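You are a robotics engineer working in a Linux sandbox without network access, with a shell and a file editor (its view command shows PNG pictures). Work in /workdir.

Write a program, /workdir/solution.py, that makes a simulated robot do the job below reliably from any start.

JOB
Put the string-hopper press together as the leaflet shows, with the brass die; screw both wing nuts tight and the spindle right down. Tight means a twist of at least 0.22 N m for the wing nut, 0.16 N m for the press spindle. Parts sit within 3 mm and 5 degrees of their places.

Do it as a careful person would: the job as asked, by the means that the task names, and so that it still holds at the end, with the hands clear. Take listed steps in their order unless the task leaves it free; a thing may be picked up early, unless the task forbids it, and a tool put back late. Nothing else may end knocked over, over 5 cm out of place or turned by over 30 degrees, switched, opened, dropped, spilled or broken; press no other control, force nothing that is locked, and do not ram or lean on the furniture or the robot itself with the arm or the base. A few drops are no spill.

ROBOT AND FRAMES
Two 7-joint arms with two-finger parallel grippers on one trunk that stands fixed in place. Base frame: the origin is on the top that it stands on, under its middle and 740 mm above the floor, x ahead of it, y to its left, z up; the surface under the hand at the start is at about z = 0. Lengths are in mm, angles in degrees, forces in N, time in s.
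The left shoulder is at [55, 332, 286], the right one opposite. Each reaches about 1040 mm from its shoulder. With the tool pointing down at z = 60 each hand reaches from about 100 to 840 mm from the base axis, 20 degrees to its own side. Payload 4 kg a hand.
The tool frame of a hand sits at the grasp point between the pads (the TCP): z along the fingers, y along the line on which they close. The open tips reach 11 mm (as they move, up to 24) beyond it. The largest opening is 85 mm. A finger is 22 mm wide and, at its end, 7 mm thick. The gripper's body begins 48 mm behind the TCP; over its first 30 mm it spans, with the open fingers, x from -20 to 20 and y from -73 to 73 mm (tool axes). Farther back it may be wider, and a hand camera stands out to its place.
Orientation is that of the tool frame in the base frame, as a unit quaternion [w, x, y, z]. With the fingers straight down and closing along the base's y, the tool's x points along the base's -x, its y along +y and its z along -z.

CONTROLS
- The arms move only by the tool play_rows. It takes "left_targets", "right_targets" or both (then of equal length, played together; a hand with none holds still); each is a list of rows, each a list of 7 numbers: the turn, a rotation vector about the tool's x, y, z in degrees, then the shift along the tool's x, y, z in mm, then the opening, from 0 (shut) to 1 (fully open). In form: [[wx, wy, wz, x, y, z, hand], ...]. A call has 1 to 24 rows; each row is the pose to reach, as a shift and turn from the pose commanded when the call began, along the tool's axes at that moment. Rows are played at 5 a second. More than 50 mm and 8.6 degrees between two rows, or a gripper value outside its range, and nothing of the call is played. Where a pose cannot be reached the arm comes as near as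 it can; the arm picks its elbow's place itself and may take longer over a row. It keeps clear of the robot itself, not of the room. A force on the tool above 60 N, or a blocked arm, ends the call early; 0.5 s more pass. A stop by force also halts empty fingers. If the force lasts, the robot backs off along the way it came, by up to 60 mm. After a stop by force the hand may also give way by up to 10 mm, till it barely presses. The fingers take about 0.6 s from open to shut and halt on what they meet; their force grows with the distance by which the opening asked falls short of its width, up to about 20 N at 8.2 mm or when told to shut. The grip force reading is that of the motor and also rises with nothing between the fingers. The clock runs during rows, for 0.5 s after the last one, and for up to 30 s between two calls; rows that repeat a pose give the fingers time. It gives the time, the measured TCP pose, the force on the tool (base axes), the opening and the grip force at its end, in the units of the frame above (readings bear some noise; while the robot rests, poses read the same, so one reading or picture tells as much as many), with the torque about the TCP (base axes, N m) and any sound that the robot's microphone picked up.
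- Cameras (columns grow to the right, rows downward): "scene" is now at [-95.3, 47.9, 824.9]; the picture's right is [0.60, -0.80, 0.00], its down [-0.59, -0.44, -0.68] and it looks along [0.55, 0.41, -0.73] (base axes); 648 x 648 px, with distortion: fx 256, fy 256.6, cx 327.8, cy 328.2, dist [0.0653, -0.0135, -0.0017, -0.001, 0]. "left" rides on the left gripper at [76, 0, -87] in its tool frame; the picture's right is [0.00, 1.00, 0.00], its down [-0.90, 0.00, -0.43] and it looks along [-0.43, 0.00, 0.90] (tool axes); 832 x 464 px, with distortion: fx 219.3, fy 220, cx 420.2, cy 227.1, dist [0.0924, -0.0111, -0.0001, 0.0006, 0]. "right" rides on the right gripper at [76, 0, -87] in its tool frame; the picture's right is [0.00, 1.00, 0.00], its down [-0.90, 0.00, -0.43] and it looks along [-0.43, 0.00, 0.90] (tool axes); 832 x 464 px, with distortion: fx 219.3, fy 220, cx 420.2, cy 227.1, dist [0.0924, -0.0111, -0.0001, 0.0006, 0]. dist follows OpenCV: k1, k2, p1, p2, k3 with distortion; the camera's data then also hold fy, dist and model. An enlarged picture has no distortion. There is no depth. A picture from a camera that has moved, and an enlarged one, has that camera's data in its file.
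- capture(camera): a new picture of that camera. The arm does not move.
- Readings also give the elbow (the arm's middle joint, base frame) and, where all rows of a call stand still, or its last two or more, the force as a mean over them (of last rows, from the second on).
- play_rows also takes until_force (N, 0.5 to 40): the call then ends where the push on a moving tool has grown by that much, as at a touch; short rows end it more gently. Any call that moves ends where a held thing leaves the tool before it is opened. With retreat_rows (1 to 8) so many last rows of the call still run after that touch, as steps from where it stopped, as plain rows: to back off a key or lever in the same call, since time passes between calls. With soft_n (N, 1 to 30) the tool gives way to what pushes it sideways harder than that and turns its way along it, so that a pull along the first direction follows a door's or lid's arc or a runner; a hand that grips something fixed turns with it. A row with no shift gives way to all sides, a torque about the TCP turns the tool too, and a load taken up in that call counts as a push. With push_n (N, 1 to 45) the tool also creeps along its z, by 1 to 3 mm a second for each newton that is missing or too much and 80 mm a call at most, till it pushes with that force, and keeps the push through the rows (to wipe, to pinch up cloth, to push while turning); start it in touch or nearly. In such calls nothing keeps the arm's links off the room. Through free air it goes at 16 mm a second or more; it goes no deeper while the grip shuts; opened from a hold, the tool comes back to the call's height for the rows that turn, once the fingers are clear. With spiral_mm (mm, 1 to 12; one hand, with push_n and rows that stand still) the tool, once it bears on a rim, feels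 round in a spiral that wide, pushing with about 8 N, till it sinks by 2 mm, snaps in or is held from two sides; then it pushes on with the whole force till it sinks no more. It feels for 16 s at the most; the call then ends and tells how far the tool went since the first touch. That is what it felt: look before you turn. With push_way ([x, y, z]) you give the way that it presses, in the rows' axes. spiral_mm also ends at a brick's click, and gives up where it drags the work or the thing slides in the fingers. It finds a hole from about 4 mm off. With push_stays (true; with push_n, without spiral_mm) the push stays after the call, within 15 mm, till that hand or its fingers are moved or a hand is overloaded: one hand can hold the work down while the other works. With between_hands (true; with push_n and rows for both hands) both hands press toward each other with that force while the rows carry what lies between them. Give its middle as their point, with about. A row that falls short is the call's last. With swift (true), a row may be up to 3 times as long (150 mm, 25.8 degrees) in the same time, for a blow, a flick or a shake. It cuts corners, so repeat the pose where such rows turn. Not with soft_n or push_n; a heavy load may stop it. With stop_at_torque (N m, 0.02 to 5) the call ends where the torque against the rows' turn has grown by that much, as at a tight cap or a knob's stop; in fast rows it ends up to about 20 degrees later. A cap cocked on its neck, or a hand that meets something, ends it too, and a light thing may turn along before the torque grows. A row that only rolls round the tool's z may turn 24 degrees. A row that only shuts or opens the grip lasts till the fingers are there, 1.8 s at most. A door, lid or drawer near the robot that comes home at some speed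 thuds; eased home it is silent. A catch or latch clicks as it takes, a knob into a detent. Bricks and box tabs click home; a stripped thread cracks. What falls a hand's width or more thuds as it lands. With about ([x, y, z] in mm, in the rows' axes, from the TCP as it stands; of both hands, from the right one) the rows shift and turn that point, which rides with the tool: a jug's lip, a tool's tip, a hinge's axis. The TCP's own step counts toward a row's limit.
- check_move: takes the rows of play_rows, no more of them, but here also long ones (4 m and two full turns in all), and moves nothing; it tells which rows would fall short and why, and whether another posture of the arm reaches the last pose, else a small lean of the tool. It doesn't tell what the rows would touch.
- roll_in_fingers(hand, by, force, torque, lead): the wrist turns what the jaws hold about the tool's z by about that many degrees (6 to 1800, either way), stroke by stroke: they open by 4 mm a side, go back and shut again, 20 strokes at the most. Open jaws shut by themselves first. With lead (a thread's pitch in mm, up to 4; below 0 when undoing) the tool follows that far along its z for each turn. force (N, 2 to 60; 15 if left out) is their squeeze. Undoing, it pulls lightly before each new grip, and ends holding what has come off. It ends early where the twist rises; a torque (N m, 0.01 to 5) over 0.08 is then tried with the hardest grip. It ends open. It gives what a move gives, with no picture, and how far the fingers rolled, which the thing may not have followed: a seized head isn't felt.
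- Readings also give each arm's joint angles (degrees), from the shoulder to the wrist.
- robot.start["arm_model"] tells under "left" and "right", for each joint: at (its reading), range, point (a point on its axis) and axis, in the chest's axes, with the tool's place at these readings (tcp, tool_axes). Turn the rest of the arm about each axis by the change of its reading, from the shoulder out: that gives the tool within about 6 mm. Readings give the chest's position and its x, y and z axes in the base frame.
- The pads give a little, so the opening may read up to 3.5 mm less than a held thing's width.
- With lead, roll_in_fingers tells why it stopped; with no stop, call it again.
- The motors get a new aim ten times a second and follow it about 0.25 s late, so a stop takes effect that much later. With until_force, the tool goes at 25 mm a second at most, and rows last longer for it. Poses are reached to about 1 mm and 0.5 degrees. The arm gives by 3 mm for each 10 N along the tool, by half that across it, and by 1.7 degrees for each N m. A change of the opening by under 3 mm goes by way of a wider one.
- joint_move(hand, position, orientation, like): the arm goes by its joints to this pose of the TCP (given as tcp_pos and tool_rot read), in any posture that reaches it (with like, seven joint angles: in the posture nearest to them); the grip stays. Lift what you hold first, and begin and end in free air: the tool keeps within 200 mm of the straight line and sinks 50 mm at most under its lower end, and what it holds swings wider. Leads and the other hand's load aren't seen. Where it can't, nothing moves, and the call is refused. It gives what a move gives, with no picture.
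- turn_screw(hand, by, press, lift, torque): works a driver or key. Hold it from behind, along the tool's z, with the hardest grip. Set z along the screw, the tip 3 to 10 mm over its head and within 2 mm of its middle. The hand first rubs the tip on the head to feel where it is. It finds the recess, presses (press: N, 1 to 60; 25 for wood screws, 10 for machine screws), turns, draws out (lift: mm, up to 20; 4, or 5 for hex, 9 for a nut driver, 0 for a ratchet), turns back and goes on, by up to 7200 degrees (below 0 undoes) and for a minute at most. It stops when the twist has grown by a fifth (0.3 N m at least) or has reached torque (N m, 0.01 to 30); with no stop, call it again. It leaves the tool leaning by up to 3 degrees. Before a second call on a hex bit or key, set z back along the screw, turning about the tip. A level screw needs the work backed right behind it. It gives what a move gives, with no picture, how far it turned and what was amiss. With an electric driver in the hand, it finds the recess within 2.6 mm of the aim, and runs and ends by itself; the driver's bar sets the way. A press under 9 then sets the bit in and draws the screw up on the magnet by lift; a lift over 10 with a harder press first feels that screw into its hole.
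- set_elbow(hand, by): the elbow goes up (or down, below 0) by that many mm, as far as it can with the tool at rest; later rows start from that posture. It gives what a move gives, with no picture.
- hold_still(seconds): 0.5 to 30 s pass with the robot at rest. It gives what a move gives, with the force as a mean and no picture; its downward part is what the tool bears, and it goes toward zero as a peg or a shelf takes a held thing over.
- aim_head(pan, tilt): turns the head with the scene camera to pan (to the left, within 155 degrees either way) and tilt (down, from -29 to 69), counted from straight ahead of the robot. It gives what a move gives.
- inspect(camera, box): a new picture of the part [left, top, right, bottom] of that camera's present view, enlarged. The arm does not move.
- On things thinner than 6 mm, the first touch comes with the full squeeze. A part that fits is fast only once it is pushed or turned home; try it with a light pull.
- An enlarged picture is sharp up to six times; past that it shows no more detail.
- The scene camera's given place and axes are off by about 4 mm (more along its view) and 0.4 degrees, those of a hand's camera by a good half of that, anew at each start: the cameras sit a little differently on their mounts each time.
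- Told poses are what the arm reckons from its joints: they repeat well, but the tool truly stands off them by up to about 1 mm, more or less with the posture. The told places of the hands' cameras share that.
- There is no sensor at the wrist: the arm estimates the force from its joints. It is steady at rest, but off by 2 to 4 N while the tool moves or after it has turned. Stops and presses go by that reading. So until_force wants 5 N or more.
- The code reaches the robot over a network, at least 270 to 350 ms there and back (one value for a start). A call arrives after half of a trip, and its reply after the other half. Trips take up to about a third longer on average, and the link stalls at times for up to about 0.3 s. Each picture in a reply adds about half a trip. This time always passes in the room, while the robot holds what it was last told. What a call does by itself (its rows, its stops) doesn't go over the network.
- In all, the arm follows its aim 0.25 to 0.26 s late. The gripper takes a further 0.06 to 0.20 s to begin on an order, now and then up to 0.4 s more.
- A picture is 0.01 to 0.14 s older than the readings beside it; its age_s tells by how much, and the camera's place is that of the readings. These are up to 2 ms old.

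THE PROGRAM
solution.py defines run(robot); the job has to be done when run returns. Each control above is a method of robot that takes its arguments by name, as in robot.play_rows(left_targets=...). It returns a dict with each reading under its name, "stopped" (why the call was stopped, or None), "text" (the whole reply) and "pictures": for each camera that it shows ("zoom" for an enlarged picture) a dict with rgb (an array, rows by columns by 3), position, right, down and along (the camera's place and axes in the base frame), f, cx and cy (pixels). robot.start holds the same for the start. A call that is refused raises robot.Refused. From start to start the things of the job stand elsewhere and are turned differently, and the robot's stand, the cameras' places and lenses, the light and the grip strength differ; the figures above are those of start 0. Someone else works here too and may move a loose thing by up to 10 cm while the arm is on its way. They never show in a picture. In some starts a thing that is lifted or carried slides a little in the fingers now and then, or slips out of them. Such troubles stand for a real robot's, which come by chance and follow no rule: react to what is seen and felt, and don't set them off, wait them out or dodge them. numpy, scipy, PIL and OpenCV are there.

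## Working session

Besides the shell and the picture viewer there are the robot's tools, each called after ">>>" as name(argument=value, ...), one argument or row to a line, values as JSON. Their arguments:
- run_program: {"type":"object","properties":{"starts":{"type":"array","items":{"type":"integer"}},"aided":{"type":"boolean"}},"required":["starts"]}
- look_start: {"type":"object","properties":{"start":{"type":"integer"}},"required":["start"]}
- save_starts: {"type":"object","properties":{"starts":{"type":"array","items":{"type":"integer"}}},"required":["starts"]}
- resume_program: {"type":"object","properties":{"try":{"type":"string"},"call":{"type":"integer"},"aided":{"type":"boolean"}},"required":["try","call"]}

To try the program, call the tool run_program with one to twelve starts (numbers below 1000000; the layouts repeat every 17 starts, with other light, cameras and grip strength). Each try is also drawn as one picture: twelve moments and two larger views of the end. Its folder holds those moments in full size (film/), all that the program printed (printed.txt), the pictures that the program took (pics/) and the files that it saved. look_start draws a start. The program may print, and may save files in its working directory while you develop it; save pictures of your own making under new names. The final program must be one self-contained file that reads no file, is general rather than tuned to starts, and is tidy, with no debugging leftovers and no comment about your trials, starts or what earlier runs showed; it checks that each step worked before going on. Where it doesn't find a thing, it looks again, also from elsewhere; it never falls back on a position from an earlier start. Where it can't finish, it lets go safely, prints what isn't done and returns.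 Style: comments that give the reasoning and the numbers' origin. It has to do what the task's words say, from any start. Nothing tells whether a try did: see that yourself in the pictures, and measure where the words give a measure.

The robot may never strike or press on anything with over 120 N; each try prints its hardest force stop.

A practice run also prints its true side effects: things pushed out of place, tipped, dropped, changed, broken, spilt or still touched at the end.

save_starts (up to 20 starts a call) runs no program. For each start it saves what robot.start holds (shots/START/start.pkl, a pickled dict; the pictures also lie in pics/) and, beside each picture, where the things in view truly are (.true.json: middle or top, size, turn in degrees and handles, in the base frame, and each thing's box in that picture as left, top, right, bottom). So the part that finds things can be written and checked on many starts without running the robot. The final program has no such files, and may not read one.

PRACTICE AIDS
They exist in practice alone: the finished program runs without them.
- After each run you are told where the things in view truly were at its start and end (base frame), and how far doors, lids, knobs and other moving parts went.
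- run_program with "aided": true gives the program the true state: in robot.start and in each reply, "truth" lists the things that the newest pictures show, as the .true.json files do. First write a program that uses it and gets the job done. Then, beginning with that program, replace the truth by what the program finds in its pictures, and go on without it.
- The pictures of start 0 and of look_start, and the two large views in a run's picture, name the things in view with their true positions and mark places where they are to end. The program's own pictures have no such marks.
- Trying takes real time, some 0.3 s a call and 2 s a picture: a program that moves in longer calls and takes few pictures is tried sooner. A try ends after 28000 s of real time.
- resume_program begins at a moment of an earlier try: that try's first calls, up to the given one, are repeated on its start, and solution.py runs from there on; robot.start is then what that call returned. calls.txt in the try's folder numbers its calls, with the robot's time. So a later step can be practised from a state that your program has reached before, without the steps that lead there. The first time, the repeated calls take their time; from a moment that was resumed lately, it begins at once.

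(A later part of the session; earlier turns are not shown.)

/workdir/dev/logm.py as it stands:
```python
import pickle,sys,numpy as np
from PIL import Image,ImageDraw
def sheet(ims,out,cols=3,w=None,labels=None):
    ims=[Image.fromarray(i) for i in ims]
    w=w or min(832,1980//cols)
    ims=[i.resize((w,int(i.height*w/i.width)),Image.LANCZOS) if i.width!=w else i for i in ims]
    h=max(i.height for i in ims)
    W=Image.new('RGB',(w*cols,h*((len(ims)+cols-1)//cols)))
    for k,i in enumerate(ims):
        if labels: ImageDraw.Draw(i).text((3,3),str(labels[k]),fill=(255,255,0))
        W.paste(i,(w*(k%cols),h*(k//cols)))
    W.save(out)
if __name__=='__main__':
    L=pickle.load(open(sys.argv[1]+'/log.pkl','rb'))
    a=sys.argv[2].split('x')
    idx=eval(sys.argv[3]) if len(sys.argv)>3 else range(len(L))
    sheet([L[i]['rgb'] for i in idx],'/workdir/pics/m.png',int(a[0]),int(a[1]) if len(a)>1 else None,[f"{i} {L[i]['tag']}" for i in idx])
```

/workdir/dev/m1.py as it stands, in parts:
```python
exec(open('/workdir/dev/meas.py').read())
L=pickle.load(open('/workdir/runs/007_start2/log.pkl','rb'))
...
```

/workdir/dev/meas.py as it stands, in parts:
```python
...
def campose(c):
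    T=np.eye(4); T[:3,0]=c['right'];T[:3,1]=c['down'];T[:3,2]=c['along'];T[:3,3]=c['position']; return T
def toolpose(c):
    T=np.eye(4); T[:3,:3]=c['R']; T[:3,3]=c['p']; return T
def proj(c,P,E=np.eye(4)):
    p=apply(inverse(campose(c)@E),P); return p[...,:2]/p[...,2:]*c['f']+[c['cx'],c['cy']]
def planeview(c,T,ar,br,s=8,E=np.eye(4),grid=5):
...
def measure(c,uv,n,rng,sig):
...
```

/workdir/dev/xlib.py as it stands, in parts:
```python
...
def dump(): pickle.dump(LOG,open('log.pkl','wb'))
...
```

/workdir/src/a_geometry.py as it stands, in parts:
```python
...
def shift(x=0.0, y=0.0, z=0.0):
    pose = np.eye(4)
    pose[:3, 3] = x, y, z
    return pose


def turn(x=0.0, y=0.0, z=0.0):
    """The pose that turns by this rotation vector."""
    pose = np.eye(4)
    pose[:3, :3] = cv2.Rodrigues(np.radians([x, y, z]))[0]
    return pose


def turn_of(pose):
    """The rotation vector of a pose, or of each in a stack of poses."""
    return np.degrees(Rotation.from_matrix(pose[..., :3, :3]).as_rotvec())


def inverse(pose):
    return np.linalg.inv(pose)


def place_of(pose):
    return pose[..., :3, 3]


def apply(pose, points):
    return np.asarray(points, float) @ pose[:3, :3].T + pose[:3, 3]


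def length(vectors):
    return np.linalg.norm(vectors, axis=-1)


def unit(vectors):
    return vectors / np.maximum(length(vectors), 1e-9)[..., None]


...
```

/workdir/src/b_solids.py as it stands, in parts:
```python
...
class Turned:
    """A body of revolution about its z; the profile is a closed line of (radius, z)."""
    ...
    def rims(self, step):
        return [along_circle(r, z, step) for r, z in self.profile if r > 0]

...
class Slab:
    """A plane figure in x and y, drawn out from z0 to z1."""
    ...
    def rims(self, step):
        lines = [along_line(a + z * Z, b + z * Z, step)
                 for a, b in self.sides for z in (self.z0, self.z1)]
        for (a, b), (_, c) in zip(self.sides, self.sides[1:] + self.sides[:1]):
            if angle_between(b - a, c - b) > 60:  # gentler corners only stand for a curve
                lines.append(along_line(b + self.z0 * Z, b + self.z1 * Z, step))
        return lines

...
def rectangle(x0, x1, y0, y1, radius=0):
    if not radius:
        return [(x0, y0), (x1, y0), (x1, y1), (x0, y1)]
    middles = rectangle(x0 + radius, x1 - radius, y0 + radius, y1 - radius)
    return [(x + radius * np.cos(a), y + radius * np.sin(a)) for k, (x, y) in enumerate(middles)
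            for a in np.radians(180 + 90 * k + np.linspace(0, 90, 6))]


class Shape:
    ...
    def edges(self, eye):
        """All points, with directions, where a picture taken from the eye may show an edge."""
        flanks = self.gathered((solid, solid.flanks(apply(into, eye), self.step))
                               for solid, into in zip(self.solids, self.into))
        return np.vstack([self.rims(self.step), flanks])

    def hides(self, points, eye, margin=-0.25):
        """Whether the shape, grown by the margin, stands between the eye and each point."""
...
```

View /workdir/pics/m.png

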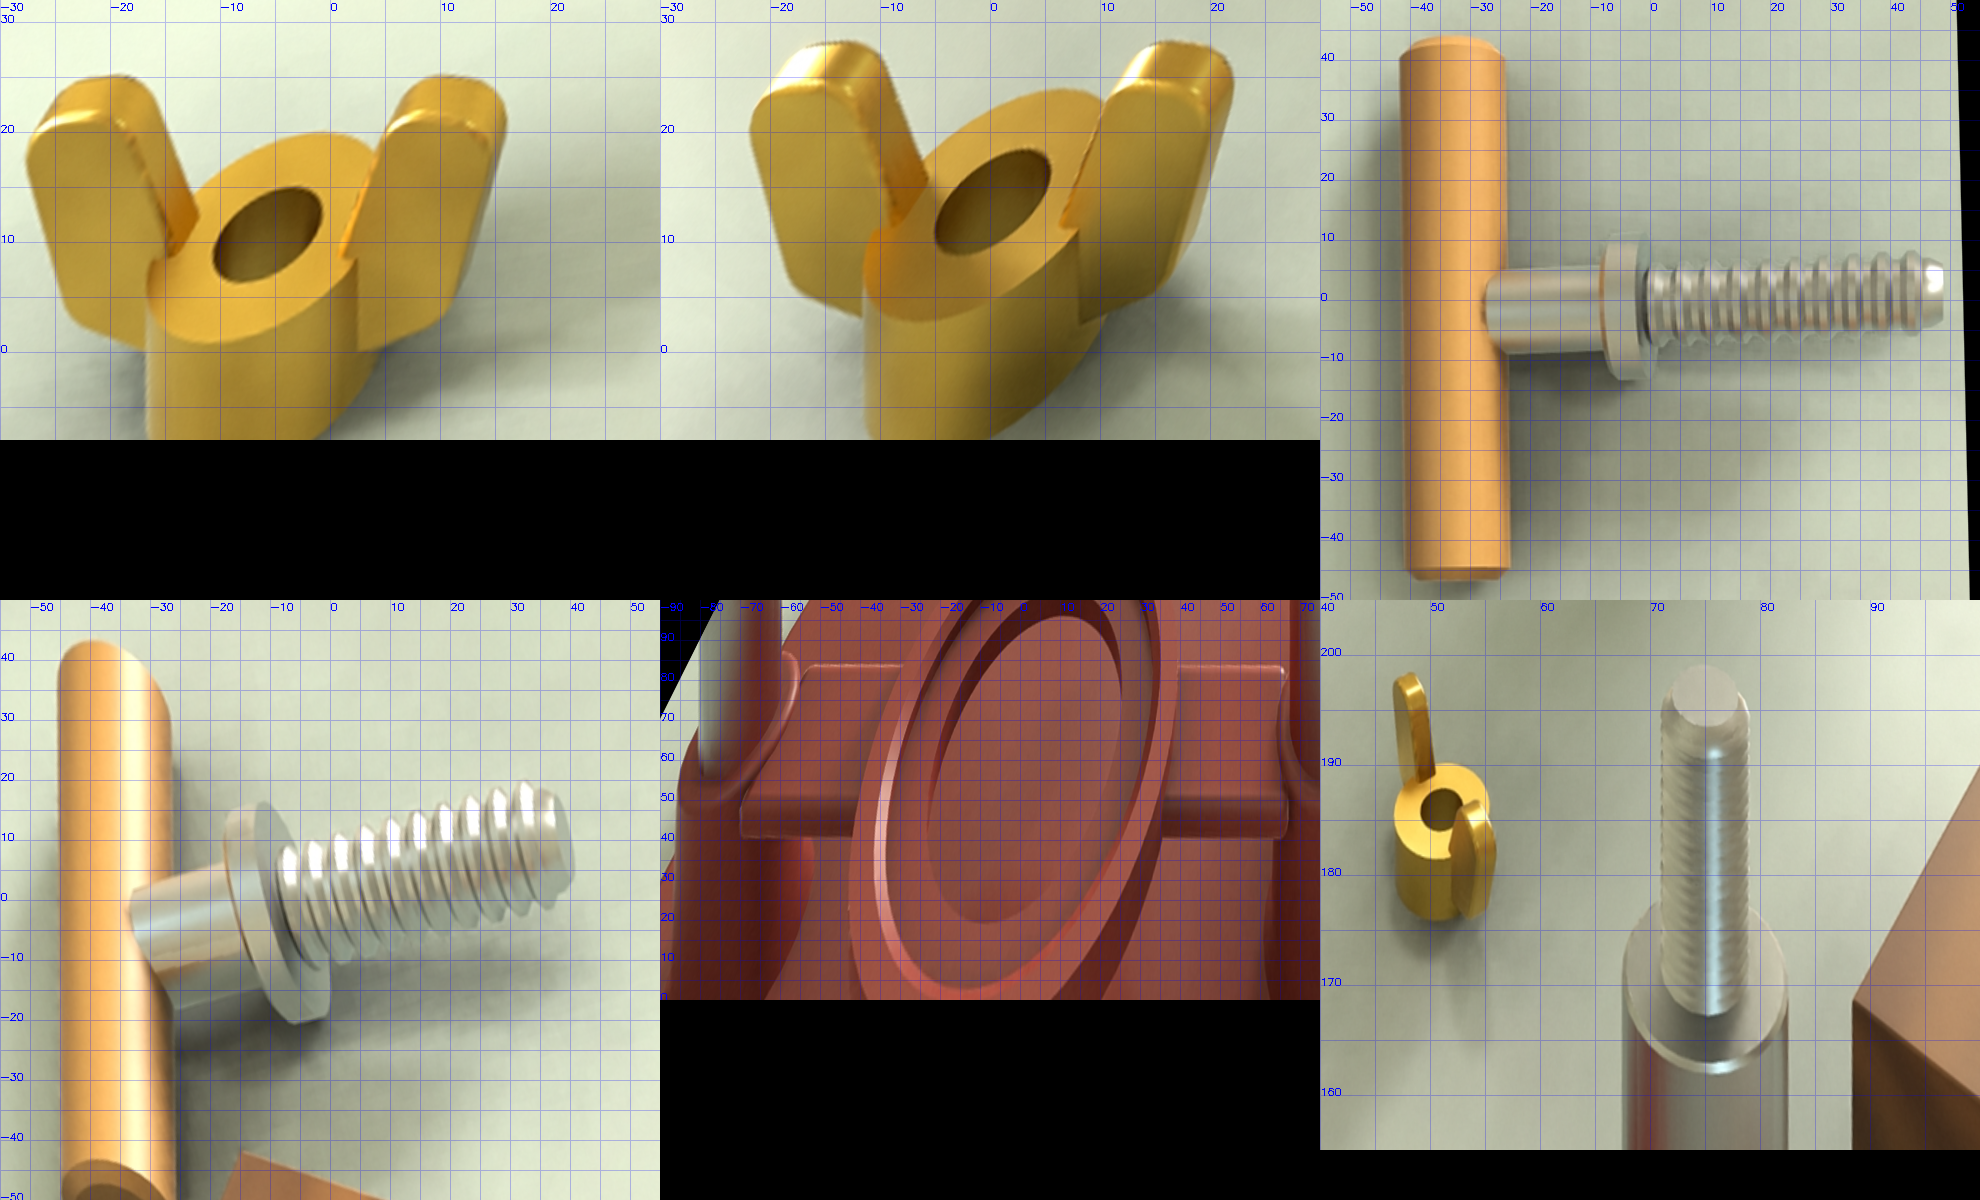

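```bash
cd /workdir/dev && cat > ba.py <<'E'
exec(open('/workdir/dev/meas.py').read())
import json
FullSection=Section
class LazySection:
    def __init__(s,c): s.corners=np.array(c,float); s.full=None
    def distance(s,a,b):
        if s.full is None: s.full=FullSection(s.corners)
        return s.full.distance(a,b)
Section=LazySection
class Sh(Shape):
    def __init__(self,solids,step):
        self.solids=solids; self.into=[inverse(s.pose) for s in solids]; self.rim_points={}; self.step=step
        c=self.rims(step)[:,:3]; self.middle=(c.min(0)+c.max(0))/2; self.radius=length(c-self.middle).max()
class D(dict):
    __getattr__=dict.__getitem__
def camE(p): return shift(p.x,p.y,p.z)@turn(p.a,p.b,p.c)
def ba(objs,cam,names,sigs,freecam=True,only=None,draw=None,prior=.03):
    for sig in sigs:
        keys=[('cam',k) for k in cam if freecam]+[(n,k) for n in names for k in objs[n]['p'] if only is None or k in only]
        H=np.eye(len(keys))*prior; g=np.zeros(len(keys)); ims=[]; stat={}
        for n in names:
            o=objs[n]; sol,T=o['f'](o['p']); sh=Sh(sol,o['step']); E=camE(cam)
            pert={}
            for k in o['p']:
                if (n,k) in keys:
                    q=D(o['p']); q[k]+=1e-5; s2,T2=o['f'](q); pert[k]=(Sh(s2,o['step']),T2)
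            for c in o['views']:
                B=o['base'](c) if 'base' in o else np.eye(4)
                eye=apply(inverse(B@T),place_of(campose(c)@E)); ed=sh.edges(eye); vis=~sh.hides(ed[:,:3],eye)
                P=apply(B@T,ed[:,:3]); uv=proj(c,P,E); h,w=c['rgb'].shape[:2]
                vis&=(uv[:,0]>5)&(uv[:,0]<w-5)&(uv[:,1]>5)&(uv[:,1]<h-5)
                if vis.sum()<3: continue
                P=P[vis]; uv=uv[vis]; t=unit(proj(c,apply(B@T,ed[vis,:3]+.01*ed[vis,3:]),E)-uv); nr=np.c_[-t[:,1],t[:,0]]
                ppm=c['f']/np.median((P-c['position'])@c['along'])
                sp=max(1.2,sig*ppm); d,wt=measure(c,uv,nr,2.5*sp,sp); wt=wt/(1+(d/sp*1.5)**2)/ppm**2
                J=np.zeros((len(P),len(keys)))
                for k,(s2,T2) in pert.items():
                    e2=s2.edges(eye)
                    if len(e2)==len(ed): J[:,keys.index((n,k))]=((proj(c,apply(B@T2,e2[vis,:3]),E)-uv)*nr).sum(1)/1e-5
                if freecam:
                    for k in cam:
                        q=D(cam); q[k]+=1e-5; J[:,keys.index(('cam',k))]=((proj(c,P,camE(q))-uv)*nr).sum(1)/1e-5
                H+=J.T@(J*wt[:,None]); g+=J.T@(wt*d)
                stat.setdefault(n,[]).append(round(float(np.median(abs(d[wt>0]))/ppm),2))
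                im=c['rgb'].copy()
                for (u,v),dd,ww in zip(uv,d,wt): cv2.circle(im,(int(u*8),int(v*8)),12,(0,255,0) if ww>0 and abs(dd)<max(1.5,.25*ppm) else (0,0,255),-1,cv2.LINE_AA,3)
                ims.append(im)
        x=np.linalg.solve(H,g)
        for (n,k),v in zip(keys,x): (cam if n=='cam' else objs[n]['p'])[k]+=v
    print('cam',{k:round(float(v),3) for k,v in cam.items()})
    for n in names: print(n,{k:round(float(v),2) for k,v in objs[n]['p'].items()},stat.get(n))
    return ims
E
cat > m2.py <<'E'
exec(open('/workdir/dev/ba.py').read())
L=pickle.load(open('/workdir/runs/007_start2/log.pkl','rb'))
L5=pickle.load(open('/workdir/runs/005_start2/log.pkl','rb'))
V=lambda *t:[c for c in L if c['tag'] in t]
flat=lambda p:shift(p.x,p.y,0)@turn(z=p.get('yaw',0))
O={}
O['holder']=dict(p=D(x=318,y=325,yaw=-135,r=8),step=2,views=V('spindle holder'),f=lambda p:([Slab('w',rectangle(-35,35,-35,35),0,52),Turned('w',[(p.r,52),(0,52),(0,51.9)])],flat(p)))
O['barrel']=dict(p=D(x=509,y=703,ro=25,ri=22.5,h=56),step=1.5,views=V('press barrel'),f=lambda p:([Turned('b',[(p.ri,0),(p.ro,0),(p.ro,p.h),(p.ri+.8,p.h),(p.ri,p.h-.8)])],flat(p)))
O['die']=dict(p=D(x=438,y=776,ro=29,rc=27.5,ri=26,zc=14.5,h=16,zf=3),step=1.5,views=V('brass die'),f=lambda p:([Turned('b',[(0,0),(p.ro,0),(p.ro,p.h),(p.rc,p.h),(p.ri,p.zc),(p.ri,p.zf),(0,p.zf)])],flat(p)))
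O['piston']=dict(p=D(x=538,y=612,ro=22,rc=20.5,zc=12.5,zh=14,rs=12,zs=71,rt=11,h=72),step=1.5,views=V('wooden piston'),f=lambda p:([Turned('b',[(0,0),(p.ro,1),(p.ro,p.zc),(p.rc,p.zh),(p.rs,p.zh),(p.rs,p.zs),(p.rt,p.h),(0,p.h)])],flat(p)))
O['bridge']=dict(p=D(x=498,y=356,yaw=47,a=86,b=13,h=12,e=72,r=4.5,ro=11,rc=8,ri=6,zc=20,hb=22),step=1.5,views=V('press bridge'),f=lambda p:([Slab('w',rectangle(-p.a,p.a,-p.b,p.b),0,p.h),Turned('b',[(p.ri,0),(p.ro,p.h),(p.ro,p.hb),(p.rc,p.hb),(p.ri,p.zc)])]+[Turned('w',[(p.r,p.h),(0,p.h),(0,p.h-.1)],shift(s*p.e)) for s in (1,-1)],flat(p)))
def nut(p):
    return [Turned('b',[(p.ri,0),(p.ro,0),(p.rt,p.h),(p.ri,p.h)])]+[Slab('b',rectangle(-p.a,p.a,-p.b,p.b,p.rr),-p.t,p.t,turn(z=s)@shift(p.wx,0,p.wz)@turn(y=p.ang)@turn(x=90)) for s in (0,180)],flat(p)
O['nut']=dict(p=D(x=192,y=515,yaw=9,ri=4,ro=9.5,rt=9,h=13,a=5.5,b=11,rr=3.5,t=2,wx=13.5,wz=14,ang=20),step=1,views=V('wing nut'),f=nut)
def spindle(p):
    return [Turned('s',[(0,0),(p.r0,0),(p.r1,2),(p.r1,p.z1),(p.rc,p.z1),(p.rc,p.z2),(p.rs,p.z2),(p.rs,p.zh),(0,p.zh)]),Turned('w',[(0,-p.l),(p.re,-p.l),(p.rh,-p.lc),(p.rh,p.lc),(p.re,p.l),(0,p.l)],shift(z=p.zh)@turn(y=90))],shift(p.x,p.y,p.z)@turn(z=p.yaw)@turn(x=p.tilt)@turn(z=p.roll)@shift(z=-45)
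O['spindle']=dict(p=D(x=295,y=198,z=13,yaw=69,tilt=96,roll=0,r0=4.5,r1=6,z1=49,z2=54,rc=11.5,rs=7,zh=81,l=45,lc=43,re=7,rh=9),step=1.5,views=V('press spindle'),f=spindle)
def stand(p):
    return [Slab('r',rectangle(-p.a,p.a,-p.b,p.b,p.rr),1,p.h),Turned('r',[(p.r0,p.z0),(p.ro,p.z0),(p.ro,p.zt),(p.rc,p.zt),(p.ri,p.zc),(p.ri,p.zs),(p.r0,p.zs)])]+[Turned('s',[(0,0),(p.rb,p.h),(p.rk,p.zk),(p.rp,p.zk+1),(p.rp,p.zp),(p.rq,p.zp),(p.rq,p.zq),(p.rt,p.top),(0,p.top)],shift(s*p.e)) for s in (1,-1)]+[Slab('r',rectangle(34,64,-p.w,p.w),p.w0,p.w1,turn(z=s)) for s in (0,180)],flat(p)
O['stand']=dict(p=D(x=407,y=489,yaw=-83,a=100,b=70,rr=22,h=8,r0=23,z0=50,ro=36,zt=64,rc=32,ri=30,zc=62,zs=57,rb=13,rk=11,zk=62,rp=7.5,zp=170,rq=4,zq=193,rt=3,top=194,e=72,w=9,w0=52,w1=60),step=1.5,views=V('ring','stand','stud0','stud1')+L5[:15],f=stand)
cam=D(x=0,y=0,z=0,a=0,b=0,c=0)
if __name__=='__main__':
    ba(O,cam,['holder','barrel','die'],[3,3,2,2,1,1,.5,.5],only=['yaw'])
    ba(O,cam,list(O),[1.5,1,1],only=['x','y','z','yaw','tilt'],freecam=False)
    ba(O,cam,list(O),[1.5,1.5,1,1,.7,.5],freecam=False,prior=1)
    ba(O,cam,list(O),[.5,.3,.3,.2,.2],prior=1)
    pickle.dump((dict(cam),{n:dict(o['p']) for n,o in O.items()}),open('ba1.pkl','wb'))
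    ims=[]
    for n,ix in dict(barrel=[2],die=[1],piston=[3],bridge=[2],nut=[1],spindle=[0],stand=[2,6,7,12,13,15]).items():
        a=ba(O,cam,[n],[.2],freecam=False,only=['x']); ims+=[a[i] for i in ix]
    sheet(ims,'/workdir/pics/m.png',3)
E
time python3 m2.py | sed -n '1p;23,31p'
```

```text
cam {'x': -1.181, 'y': 0.856, 'z': 2.992, 'a': 0.032, 'b': -0.114, 'c': 0.258}
cam {'x': -1.797, 'y': 0.593, 'z': 3.076, 'a': -0.022, 'b': -0.056, 'c': 0.304}
holder {'x': 317.26, 'y': 324.9, 'yaw': -134.98, 'r': 8.55} [0.15, 0.06, 0.25, 0.23, 0.2, 0.17, 0.16]
barrel {'x': 508.29, 'y': 702.83, 'ro': 25.51, 'ri': 22.9, 'h': 55.93} [0.19, 0.16, 0.08, 0.16, 0.23]
die {'x': 437.83, 'y': 775.39, 'ro': 28.93, 'rc': 27.35, 'ri': 26.14, 'zc': 14.9, 'h': 16.16, 'zf': 3.16} [0.26, 0.06, 0.13]
piston {'x': 537.23, 'y': 612.0, 'ro': 21.87, 'rc': 21.63, 'zc': 13.75, 'zh': 15.51, 'rs': 12.02, 'zs': 70.76, 'rt': 11.96, 'h': 70.99} [0.23, 0.14, 0.11, 0.35, 0.16, 0.38, 0.28]
bridge {'x': 497.12, 'y': 355.95, 'yaw': 46.69, 'a': 85.62, 'b': 12.83, 'h': 15.65, 'e': 72.1, 'r': 4.62, 'ro': 12.51, 'rc': 7.4, 'ri': 7.39, 'zc': 20.22, 'hb': 21.48} [0.26, 0.26, 0.09, 0.3]
nut {'x': 191.06, 'y': 514.46, 'yaw': 8.79, 'ri': 4.3, 'ro': 9.49, 'rt': 9.47, 'h': 11.93, 'a': 5.19, 'b': 10.47, 'rr': 4.72, 't': 1.8, 'wx': 13.85, 'wz': 14.38, 'ang': 18.17} [0.19, 0.12, 0.2, 0.1, 0.07]
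spindle {'x': 294.16, 'y': 198.19, 'z': 12.7, 'yaw': 69.26, 'tilt': 95.02, 'roll': -0.41, 'r0': 3.89, 'r1': 5.19, 'z1': 48.21, 'z2': 53.33, 'rc': 11.97, 'rs': 7.04, 'zh': 80.89, 'l': 44.86, 'lc': 42.9, 're': 6.68, 'rh': 8.82} [0.07, 0.34, 0.19]
stand {'x': 405.83, 'y': 488.18, 'yaw': -83.23, 'a': 99.99, 'b': 69.91, 'rr': 25.04, 'h': 13.25, 'r0': 22.49, 'z0': 57.21, 'ro': 35.76, 'zt': 63.13, 'rc': 31.63, 'ri': 30.65, 'zc': 64.54, 'zs': 57.08, 'rb': 13.31, 'rk': 10.7, 'zk': 65.08, 'rp': 7.44, 'zp': 169.26, 'rq': 3.87, 'zq': 192.4, 'rt': 3.13, 'top': 194.01, 'e': 71.98, 'w': 9.52, 'w0': 58.52, 'w1': 63.92} [0.18, 0.2, 0.15, 0.15, 0.33, 0.07, 0.16, 0.19, 0.09, 0.1, 0.34, 0.3, 0.46, 0.25, 0.22, 0.37, 0.09, 0.23, 0.16, 0.19, 0.28, 0.11, 0.16, 0.2, 0.17, 0.22, 0.28, 0.29, 0.31, 0.33, 0.18, 0.23]
real	0m25.785s
user	0m43.944s
sys	0m0.539s
```

View /workdir/pics/m.png

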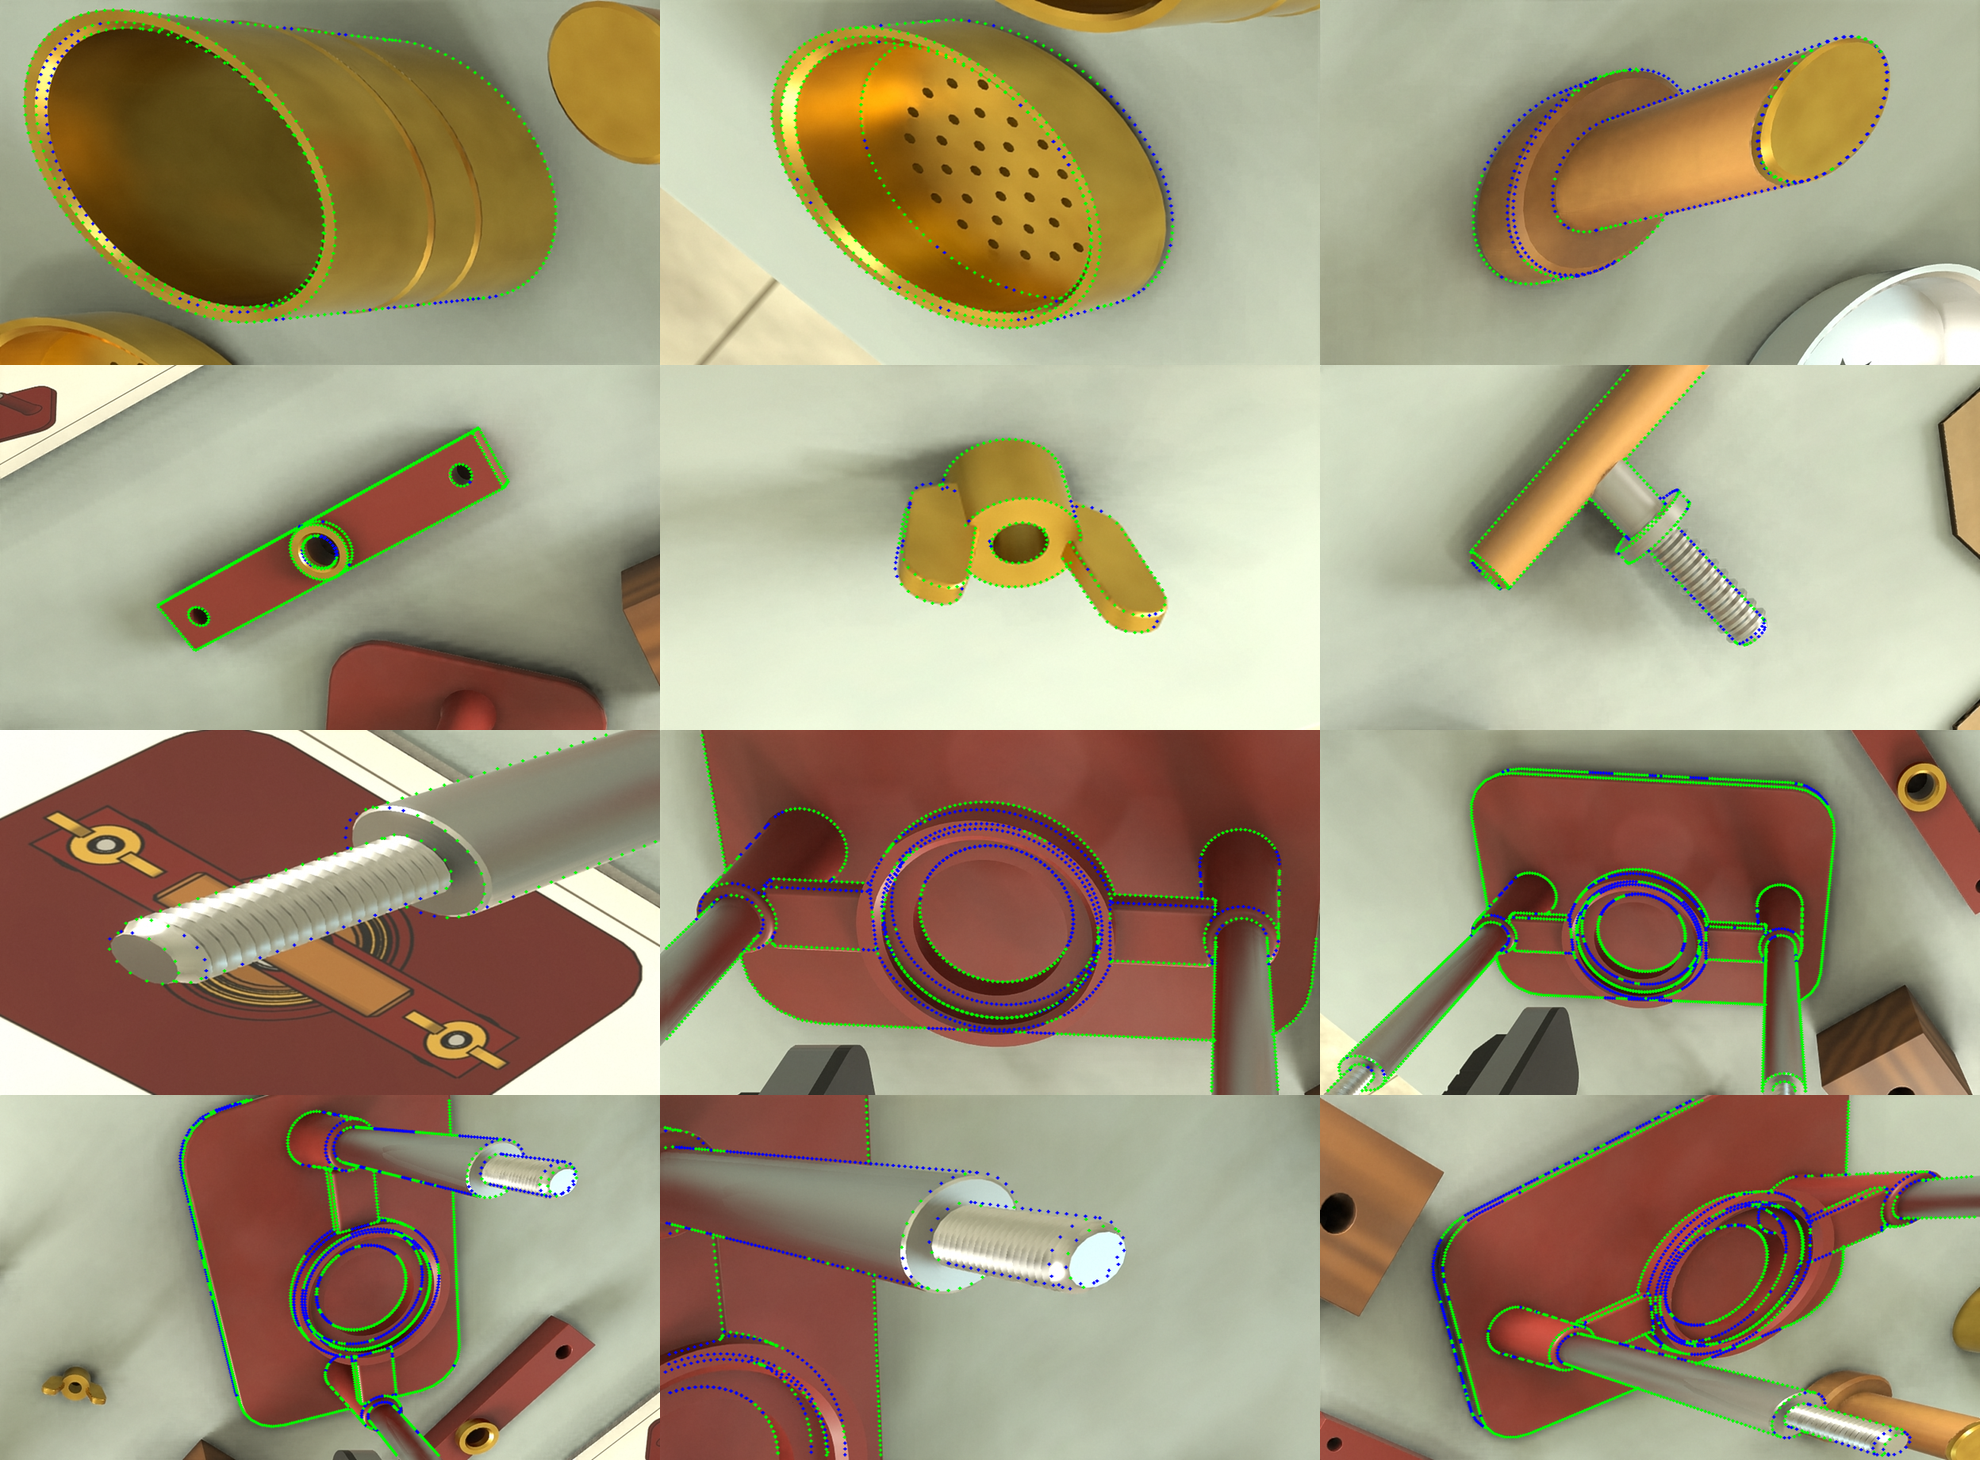

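```bash
cd /workdir/dev && cat > m3.py <<'E'
__name__='x'
exec(open('/workdir/dev/m2.py').read())
c0,ps=pickle.load(open('ba1.pkl','rb')); cam.update(c0)
for n in O: O[n]['p'].update(ps[n])
O['stand']['p'].update(z0=56,zt=71,zc=69,zs=64,r0=23,ri=30,rc=32,ro=36,h=14,zk=67,w0=56,w1=64,w=10)
O['piston']['p'].update(zc=16,zh=18,rc=20,rt=11,h=72,zs=71)
O['bridge']['p'].update(ro=12,rc=8.5,ri=7,zc=20.5,hb=22,h=16)
def perview(names):
    for n in names:
        o=O[n]; vs=o['views']; p0=D(o['p'])
        for c in vs:
            f0=o['f']; o2={'t':dict(o,views=[c],p=D(x=0,y=0,z=0),f=lambda q:(f0(p0)[0],shift(q.x,q.y,q.z)@f0(p0)[1]))}
            import io,contextlib
            with contextlib.redirect_stdout(io.StringIO()): ba(o2,cam,['t'],[.5,.3],freecam=False,prior=3)
            q=o2['t']['p']; c['position']=c['position']-[q.x,q.y,q.z]; c['corr']=c.get('corr',0)+np.array([q.x,q.y,q.z])
ba(O,cam,['stand','piston'],[1,.7,.5],freecam=False,prior=1)
perview(O)
ba(O,cam,list(O),[.5,.3,.3],freecam=False,prior=1)
perview(O)
ba(O,cam,list(O),[.3,.2,.2],freecam=False,prior=1)
print([(i,c['corr'].round(1).tolist()) for i,c in enumerate(L+L5) if 'corr' in c])
def rzmap(n,rr,zr,s,off=0,tags=None):
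    o=O[n]; sol,T=o['f'](o['p']); T=T@shift(off); E=camE(cam); sh=Sh(sol,2)
    r,z=np.meshgrid(np.arange(rr[0],rr[1],1/s),np.arange(zr[1],zr[0],-1/s)); S=0*r
    for c in o['views']:
        if tags and c['tag'] not in tags: continue
        F=c['F']; gx=cv2.Sobel(F,-1,1,0)/8; gy=cv2.Sobel(F,-1,0,1)/8
        for a in np.radians(np.arange(0,360,6)):
            P=np.stack([r*np.cos(a),r*np.sin(a),z],-1); uv=proj(c,apply(T,P),E); t=unit(proj(c,apply(T,P+[-.01*np.sin(a),.01*np.cos(a),0]),E)-uv); uv=uv.astype(np.float32)
            x=cv2.remap(gx,uv[...,0],uv[...,1],1); y=cv2.remap(gy,uv[...,0],uv[...,1],1)
            gn=length(x*t[...,1:]-y*t[...,:1]); gt=length(x*t[...,:1]+y*t[...,1:]); m=np.maximum(gn-4*gt,0)
            S+=m/(m+.03)
    im=cv2.applyColorMap((255*(S/S.max())**1.5).astype(np.uint8),cv2.COLORMAP_INFERNO)[...,::-1]
    k=660/im.shape[1]; im=cv2.resize(im,None,fx=k,fy=k)
    pk=(S==cv2.dilate(S,np.ones((7,7))))&(S>.3*S.max())
    print(n,sorted([(round(float(v/S.max()),2),round(float(a),1),round(float(b),1)) for v,a,b in zip(S[pk],r[pk],z[pk])],reverse=True)[:14])
    return im
ims=[rzmap('stand',(18,40),(52,76),8,tags=['ring']),rzmap('die',(18,38),(-2,19),8),rzmap('piston',(8,30),(-2,22),8),rzmap('barrel',(18,30),(48,60),10),rzmap('bridge',(3,15),(13,25),10),rzmap('stand',(0,24),(55,75),8,72,['ring'])]
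rzmap('stand',(1,10),(165,198),8,72,['stud0','stud']);rzmap('barrel',(22,28),(-2,45),8);rzmap('piston',(8,15),(62,75),8)
sheet(ims,'/workdir/pics/m.png',3,400)
pickle.dump((dict(cam),{n:dict(o['p']) for n,o in O.items()}),open('ba2.pkl','wb'))
E
time python3 m3.py | tail -19
```

```text
cam {'x': -1.797, 'y': 0.593, 'z': 3.076, 'a': -0.022, 'b': -0.056, 'c': 0.304}
holder {'x': 317.25, 'y': 324.89, 'yaw': -134.99, 'r': 8.56} [0.14, 0.03, 0.08, 0.07, 0.08, 0.1, 0.1]
barrel {'x': 508.29, 'y': 702.83, 'ro': 25.5, 'ri': 22.87, 'h': 55.93} [0.07, 0.1, 0.07, 0.06, 0.05]
die {'x': 437.83, 'y': 775.41, 'ro': 28.96, 'rc': 27.37, 'ri': 26.14, 'zc': 14.84, 'h': 16.12, 'zf': 3.13} [0.03, 0.02, 0.03]
piston {'x': 537.22, 'y': 611.94, 'ro': 21.9, 'rc': 19.98, 'zc': 13.99, 'zh': 16.18, 'rs': 11.98, 'zs': 71.01, 'rt': 10.98, 'h': 72.09} [0.08, 0.05, 0.07, 0.07, 0.07, 0.08, 0.12]
bridge {'x': 497.16, 'y': 355.91, 'yaw': 46.72, 'a': 85.65, 'b': 12.86, 'h': 15.71, 'e': 71.98, 'r': 4.61, 'ro': 12.48, 'rc': 8.99, 'ri': 7.42, 'zc': 20.39, 'hb': 22.05} [0.14, 0.13, 0.06, 0.05]
nut {'x': 191.09, 'y': 514.45, 'yaw': 8.55, 'ri': 4.29, 'ro': 9.5, 'rt': 9.48, 'h': 11.93, 'a': 5.11, 'b': 10.52, 'rr': 4.8, 't': 1.94, 'wx': 13.84, 'wz': 14.45, 'ang': 17.76} [0.07, 0.07, 0.09, 0.04, 0.06]
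spindle {'x': 294.33, 'y': 198.16, 'z': 12.81, 'yaw': 69.26, 'tilt': 95.6, 'roll': -0.08, 'r0': 4.39, 'r1': 5.09, 'z1': 48.06, 'z2': 53.11, 'rc': 11.96, 'rs': 7.07, 'zh': 80.79, 'l': 44.93, 'lc': 42.97, 're': 6.98, 'rh': 8.86} [0.07, 0.09, 0.07]
stand {'x': 405.78, 'y': 488.14, 'yaw': -83.24, 'a': 99.71, 'b': 69.86, 'rr': 24.7, 'h': 13.49, 'r0': 21.91, 'z0': 58.02, 'ro': 36.01, 'zt': 71.94, 'rc': 31.64, 'ri': 29.62, 'zc': 69.86, 'zs': 65.92, 'rb': 13.44, 'rk': 10.67, 'zk': 66.87, 'rp': 7.47, 'zp': 169.52, 'rq': 3.97, 'zq': 192.26, 'rt': 3.0, 'top': 194.08, 'e': 71.97, 'w': 9.83, 'w0': 59.1, 'w1': 65.15} [0.06, 0.08, 0.05, 0.06, 0.09, 0.03, 0.03, 0.09, 0.06, 0.03, 0.15, 0.03, 0.1, 0.06, 0.06, 0.16, 0.03, 0.05, 0.05, 0.08, 0.05, 0.07, 0.1, 0.06, 0.07, 0.09, 0.04, 0.09, 0.06, 0.04, 0.14, 0.09]
[(0, [0.2, 0.0, 0.1]), (1, [0.1, 0.1, 0.1]), (2, [0.2, 0.0, -0.1]), (3, [0.1, 0.2, 0.3]), (4, [0.0, 0.3, 0.3]), (5, [0.2, 0.2, 0.1]), (6, [0.2, 0.2, 0.1]), (7, [0.2, 0.2, -0.0]), (8, [-0.1, -0.3, -0.4]), (10, [0.2, 0.5, 0.3]), (11, [-0.1, 0.0, -0.1]), (12, [-0.0, 0.3, -0.1]), (13, [0.1, 0.3, 0.1]), (14, [0.1, 0.3, -0.1]), (15, [-0.2, -0.2, -0.4]), (17, [0.2, -0.0, 0.3]), (18, [0.2, 0.1, 0.4]), (19, [-0.1, -0.0, 0.1]), (20, [0.0, 0.1, 0.1]), (21, [-0.0, 0.2, -0.2]), (22, [0.1, -0.1, 0.1]), (23, [0.0, 0.0, 0.2]), (24, [0.1, -0.1, 0.2]), (25, [-0.8, -0.6, -0.8]), (27, [-0.0, 0.7, -0.8]), (28, [-0.0, 0.1, -0.4]), (29, [-0.2, -0.0, 0.1]), (30, [0.0, -0.0, 0.1]), (31, [-0.4, 0.5, -1.4]), (33, [0.4, -0.3, 0.2]), (34, [0.4, -0.5, 0.0]), (35, [0.5, -0.4, -0.1]), (36, [0.1, -0.3, 0.4]), (37, [0.3, -0.4, -0.1]), (38, [0.5, 0.3, -0.1]), (39, [0.4, -1.0, -0.9]), (41, [0.2, -0.1, -0.5]), (42, [-0.2, -0.1, -0.3]), (43, [0.1, -0.1, -0.1]), (44, [0.1, -0.5, -1.0]), (46, [-0.2, -0.1, 0.1]), (47, [-0.2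, -0.4, -0.1]), (48, [-0.5, -0.1, 0.1]), (49, [-0.1, 0.0, 0.0]), (51, [-0.1, -0.1, 0.1]), (52, [-0.1, -0.1, -0.2]), (53, [0.0, -0.1, -0.2]), (54, [-0.1, 0.2, -0.6]), (55, [-0.4, 0.0, -0.2]), (56, [-0.2, -0.1, -0.4]), (57, [0.0, 0.1, -0.8]), (59, [0.0, -0.3, 0.1]), (60, [-0.0, -0.2, 0.1]), (61, [-0.1, -0.4, -0.1]), (62, [-0.0, 0.1, -0.2]), (63, [-0.0, 0.1, -0.0]), (64, [-0.1, 0.1, -0.0]), (65, [-0.2, -0.1, -0.1]), (66, [-0.2, 0.1, 0.1]), (67, [-0.0, -0.2, -0.1]), (68, [-0.8, -0.0, -0.0]), (69, [-0.6, 0.0, -0.2]), (70, [-0.5, -0.1, -0.0]), (71, [-0.7, 0.6, -0.2]), (72, [-0.7, 0.3, 0.4]), (73, [-0.3, 0.0, 0.0])]
stand [(1.0, 31.6, 72.0), (0.98, 29.6, 69.9), (0.72, 36.0, 71.9), (0.69, 29.4, 66.5), (0.69, 22.0, 66.0), (0.56, 21.9, 58.1), (0.5, 31.0, 64.2), (0.45, 31.6, 62.5), (0.44, 35.9, 57.4), (0.44, 30.8, 61.6), (0.39, 28.6, 74.4), (0.38, 31.4, 67.0), (0.38, 28.2, 71.6), (0.37, 28.0, 72.5)]
die [(1.0, 26.1, 15.0), (0.98, 29.0, 16.1), (0.87, 27.4, 16.1), (0.54, 27.8, 18.6), (0.43, 28.9, 1.4), (0.41, 28.5, 13.9), (0.38, 28.6, 12.9), (0.32, 30.9, 10.8), (0.3, 26.0, 3.4)]
piston [(1.0, 22.0, 14.1), (0.65, 20.0, 16.1), (0.5, 21.8, 1.6), (0.44, 21.6, 0.0), (0.4, 12.1, 16.2), (0.35, 23.0, 1.9)]
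barrel [(1.0, 22.7, 55.0), (0.93, 25.5, 56.0), (0.88, 23.8, 56.1), (0.53, 23.8, 53.7), (0.52, 24.6, 57.2), (0.39, 25.5, 54.3), (0.35, 22.8, 57.3), (0.31, 25.5, 51.3)]
bridge [(1.0, 12.4, 22.0), (0.93, 7.5, 20.1), (0.82, 9.2, 22.1), (0.56, 6.9, 17.0), (0.56, 6.8, 17.7), (0.45, 13.5, 18.0), (0.45, 11.1, 24.6), (0.45, 7.6, 15.6), (0.43, 12.6, 15.8), (0.38, 12.0, 14.7), (0.35, 10.6, 13.1)]
stand [(1.0, 10.9, 66.4), (0.96, 7.5, 67.9), (0.76, 9.5, 68.1), (0.6, 9.8, 65.5), (0.6, 7.0, 65.2), (0.59, 9.6, 64.2), (0.51, 10.2, 70.9), (0.46, 11.4, 62.6), (0.45, 5.8, 62.0), (0.37, 11.4, 61.0), (0.36, 5.4, 59.1), (0.35, 7.6, 72.1), (0.34, 7.1, 61.1), (0.34, 6.1, 60.0)]
stand [(1.0, 7.5, 168.6), (0.78, 3.0, 194.1), (0.62, 4.0, 192.2), (0.54, 4.0, 169.6)]
barrel [(1.0, 26.0, 34.2), (0.98, 25.5, 0.1), (0.95, 26.0, 22.1), (0.92, 25.5, 34.9), (0.9, 24.6, -1.8), (0.85, 25.5, 22.9), (0.81, 26.0, 23.8), (0.68, 22.9, 0.6), (0.46, 23.6, 31.2), (0.41, 23.2, -1.8), (0.39, 26.2, 26.6), (0.39, 25.8, 41.8), (0.39, 25.8, 39.6), (0.38, 25.8, 41.2)]
piston [(1.0, 12.0, 71.0), (0.73, 10.9, 72.1), (0.55, 12.2, 69.5)]
real	0m35.794s
user	0m48.806s
sys	0m0.557s
```

View /workdir/pics/m.png

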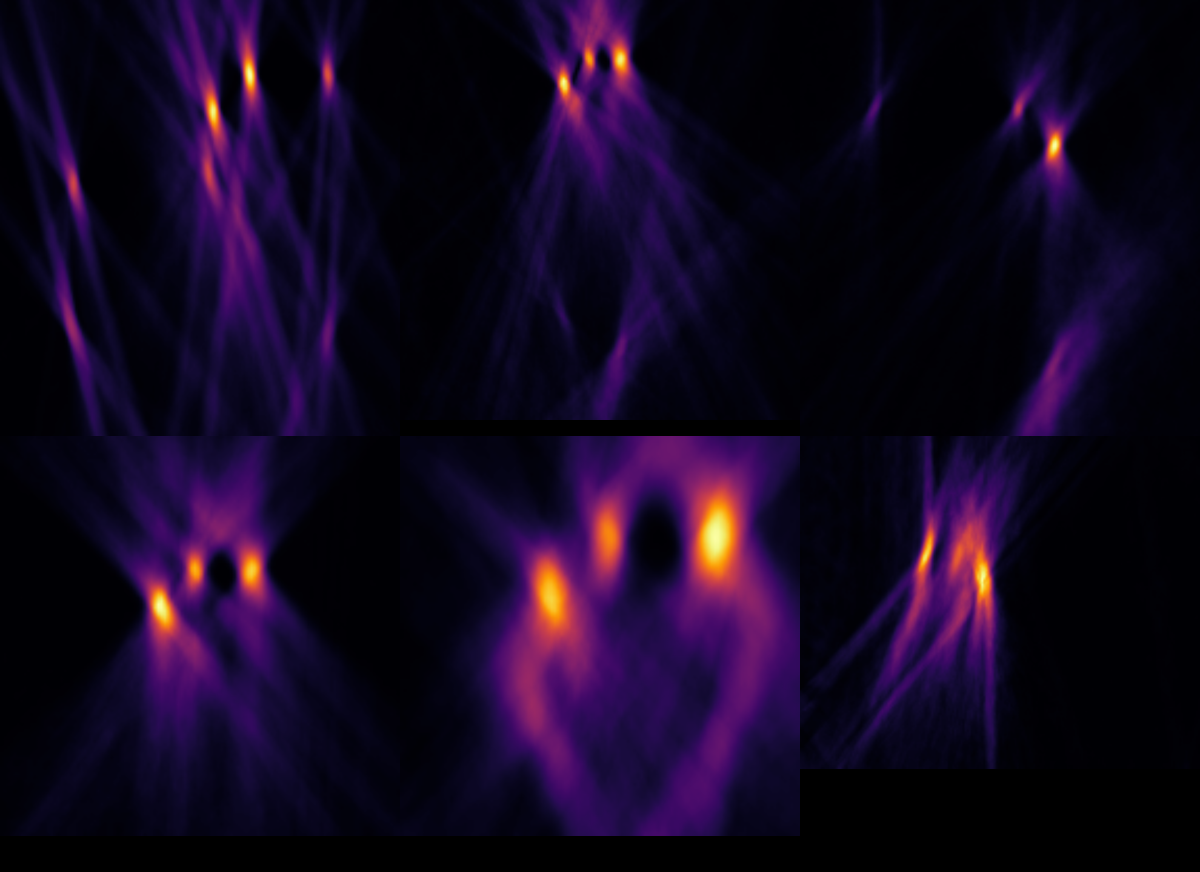

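```bash
cd /workdir/dev && cat > m4.py <<'E'
__name__='x'
exec(open('/workdir/dev/m2.py').read())
c0,ps=pickle.load(open('ba2.pkl','rb')); cam.update(c0)
YZ=turn(90,0,0); 
yz=np.eye(4); yz[:3,:3]=np.c_[Y,Z,X]; xz=turn(90,0,0)
ims=[planeview(L5[19],toolpose(L5[19])@yz,(-100,100),(-170,30),3.3,grid=10),planeview(L5[20],toolpose(L5[20])@xz,(-90,110),(-170,30),3.3,grid=10)]
def pads(p):
    fr=turn(90,0,0)  # slab x=tool x, slab y=tool z, slab z=-tool y
    def poly(a,z0,z1,r): return [(-a,z0),(a,z0)]+[(a-r+r*np.cos(t),z1-r+r*np.sin(t)) for t in np.linspace(0,np.pi/2,4)]+[(-a+r+r*np.cos(t),z1-r+r*np.sin(t)) for t in np.linspace(np.pi/2,np.pi,4)]
    so=[]
    for s in (0,180):
        so+=[Slab('k',poly(11,p.z0,p.z1,p.r),p.y0,p.y1,turn(z=s)@fr),Slab('k',poly(11,p.z0,p.z1,p.r),p.y1,p.y2,turn(z=s)@fr)]
    return so,shift(p.x,p.y,0)@turn(p.a,p.b,p.c)
vs=V('fingers')+[L5[15],L5[16]]
mount=[inverse(toolpose(c))@campose(c) for c in vs]
print(np.array([np.r_[place_of(m),turn_of(m)] for m in mount]))
M=np.eye(4); M[:3,3]=np.mean([place_of(m) for m in mount],0); M[:3,:3]=Rotation.from_matrix([m[:3,:3] for m in mount]).mean().as_matrix()
base=lambda c:campose(c)@inverse(M)
O['pads']=dict(p=D(x=0,y=0,a=0,b=0,c=0,z0=-26.5,z1=11,r=3.5,y0=42.6,y1=43.7,y2=50),step=1,views=vs,f=pads,base=base)
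ba(O,cam,['pads'],[1,1,.5,.3],freecam=False,prior=1,only=['x','y','z0','z1','y2'])
a=ba(O,cam,['pads'],[.3,.2,.1,.1,.1],freecam=False,prior=.1)
ims+=[a[-1],a[0]]
O['shut']=dict(p=D(x=0,y=0,a=0,b=0,c=0,z0=-13,z1=24.5,r=3.5,y0=0,y1=.5,y2=7),step=1,views=[L5[18]],f=pads,base=base)
ims+=ba(O,cam,['shut'],[1,1,.5,.3,.1],freecam=False,prior=1,only=['y','z0','z1','y2','y1'])
O['half']=dict(p=D(x=0,y=0,a=0,b=0,c=0,z0=-14.5,z1=23,r=3.5,y0=19.7,y1=21,y2=27.2),step=1,views=[L5[17]],f=pads,base=base)
ims+=ba(O,cam,['half'],[1,1,.5,.3,.1],freecam=False,prior=1,only=['y','z0','z1','y2','y1','y0'])
sheet(ims,'/workdir/pics/m.png',3)
E
python3 m4.py
```

```text
[[ 75.83  -0.87 -87.25 -20.07 -19.87  88.43]
 [ 75.51  -0.72 -87.   -19.92 -19.91  88.27]
 [ 75.51   0.09 -86.99 -20.08 -20.07  88.13]
 [ 76.45   0.09 -86.68 -20.16 -20.04  88.21]
 [ 74.66   0.15 -87.51 -19.82 -19.97  88.4 ]
 [ 76.    -0.5  -86.8  -20.03 -19.87  88.47]
 [ 74.62  -0.94 -86.57 -19.97 -19.94  88.21]
 [ 75.98  -0.48 -87.03 -19.98 -19.89  88.35]
 [ 76.11  -0.41 -86.98 -20.09 -19.87  88.19]
 [ 76.11  -0.41 -86.88 -20.09 -19.87  88.19]]
cam {'x': -1.797, 'y': 0.593, 'z': 3.076, 'a': -0.022, 'b': -0.056, 'c': 0.304}
pads {'x': 0.39, 'y': -0.34, 'a': 0.0, 'b': 0.0, 'c': 0.0, 'z0': -26.4, 'z1': 10.83, 'r': 3.5, 'y0': 42.6, 'y1': 43.7, 'y2': 48.79} [0.14, 0.14, 0.14, 0.13, 0.16, 0.13, 0.15, 0.15, 0.13, 0.12]
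cam {'x': -1.797, 'y': 0.593, 'z': 3.076, 'a': -0.022, 'b': -0.056, 'c': 0.304}
pads {'x': -0.33, 'y': -0.25, 'a': -0.03, 'b': 0.1, 'c': 0.2, 'z0': -25.74, 'z1': 11.78, 'r': 4.69, 'y0': 42.78, 'y1': 44.33, 'y2': 49.4} [0.01, 0.01, 0.01, 0.01, 0.02, 0.01, 0.01, 0.02, 0.02, 0.03]
cam {'x': -1.797, 'y': 0.593, 'z': 3.076, 'a': -0.022, 'b': -0.056, 'c': 0.304}
shut {'x': 0.0, 'y': -0.16, 'a': 0.0, 'b': 0.0, 'c': 0.0, 'z0': -13.06, 'z1': 24.15, 'r': 3.5, 'y0': 0.0, 'y1': 0.71, 'y2': 5.71} [0.08]
cam {'x': -1.797, 'y': 0.593, 'z': 3.076, 'a': -0.022, 'b': -0.056, 'c': 0.304}
half {'x': 0.0, 'y': -0.27, 'a': 0.0, 'b': 0.0, 'c': 0.0, 'z0': -14.39, 'z1': 22.56, 'r': 3.5, 'y0': 19.8, 'y1': 21.34, 'y2': 26.39} [0.02]
```

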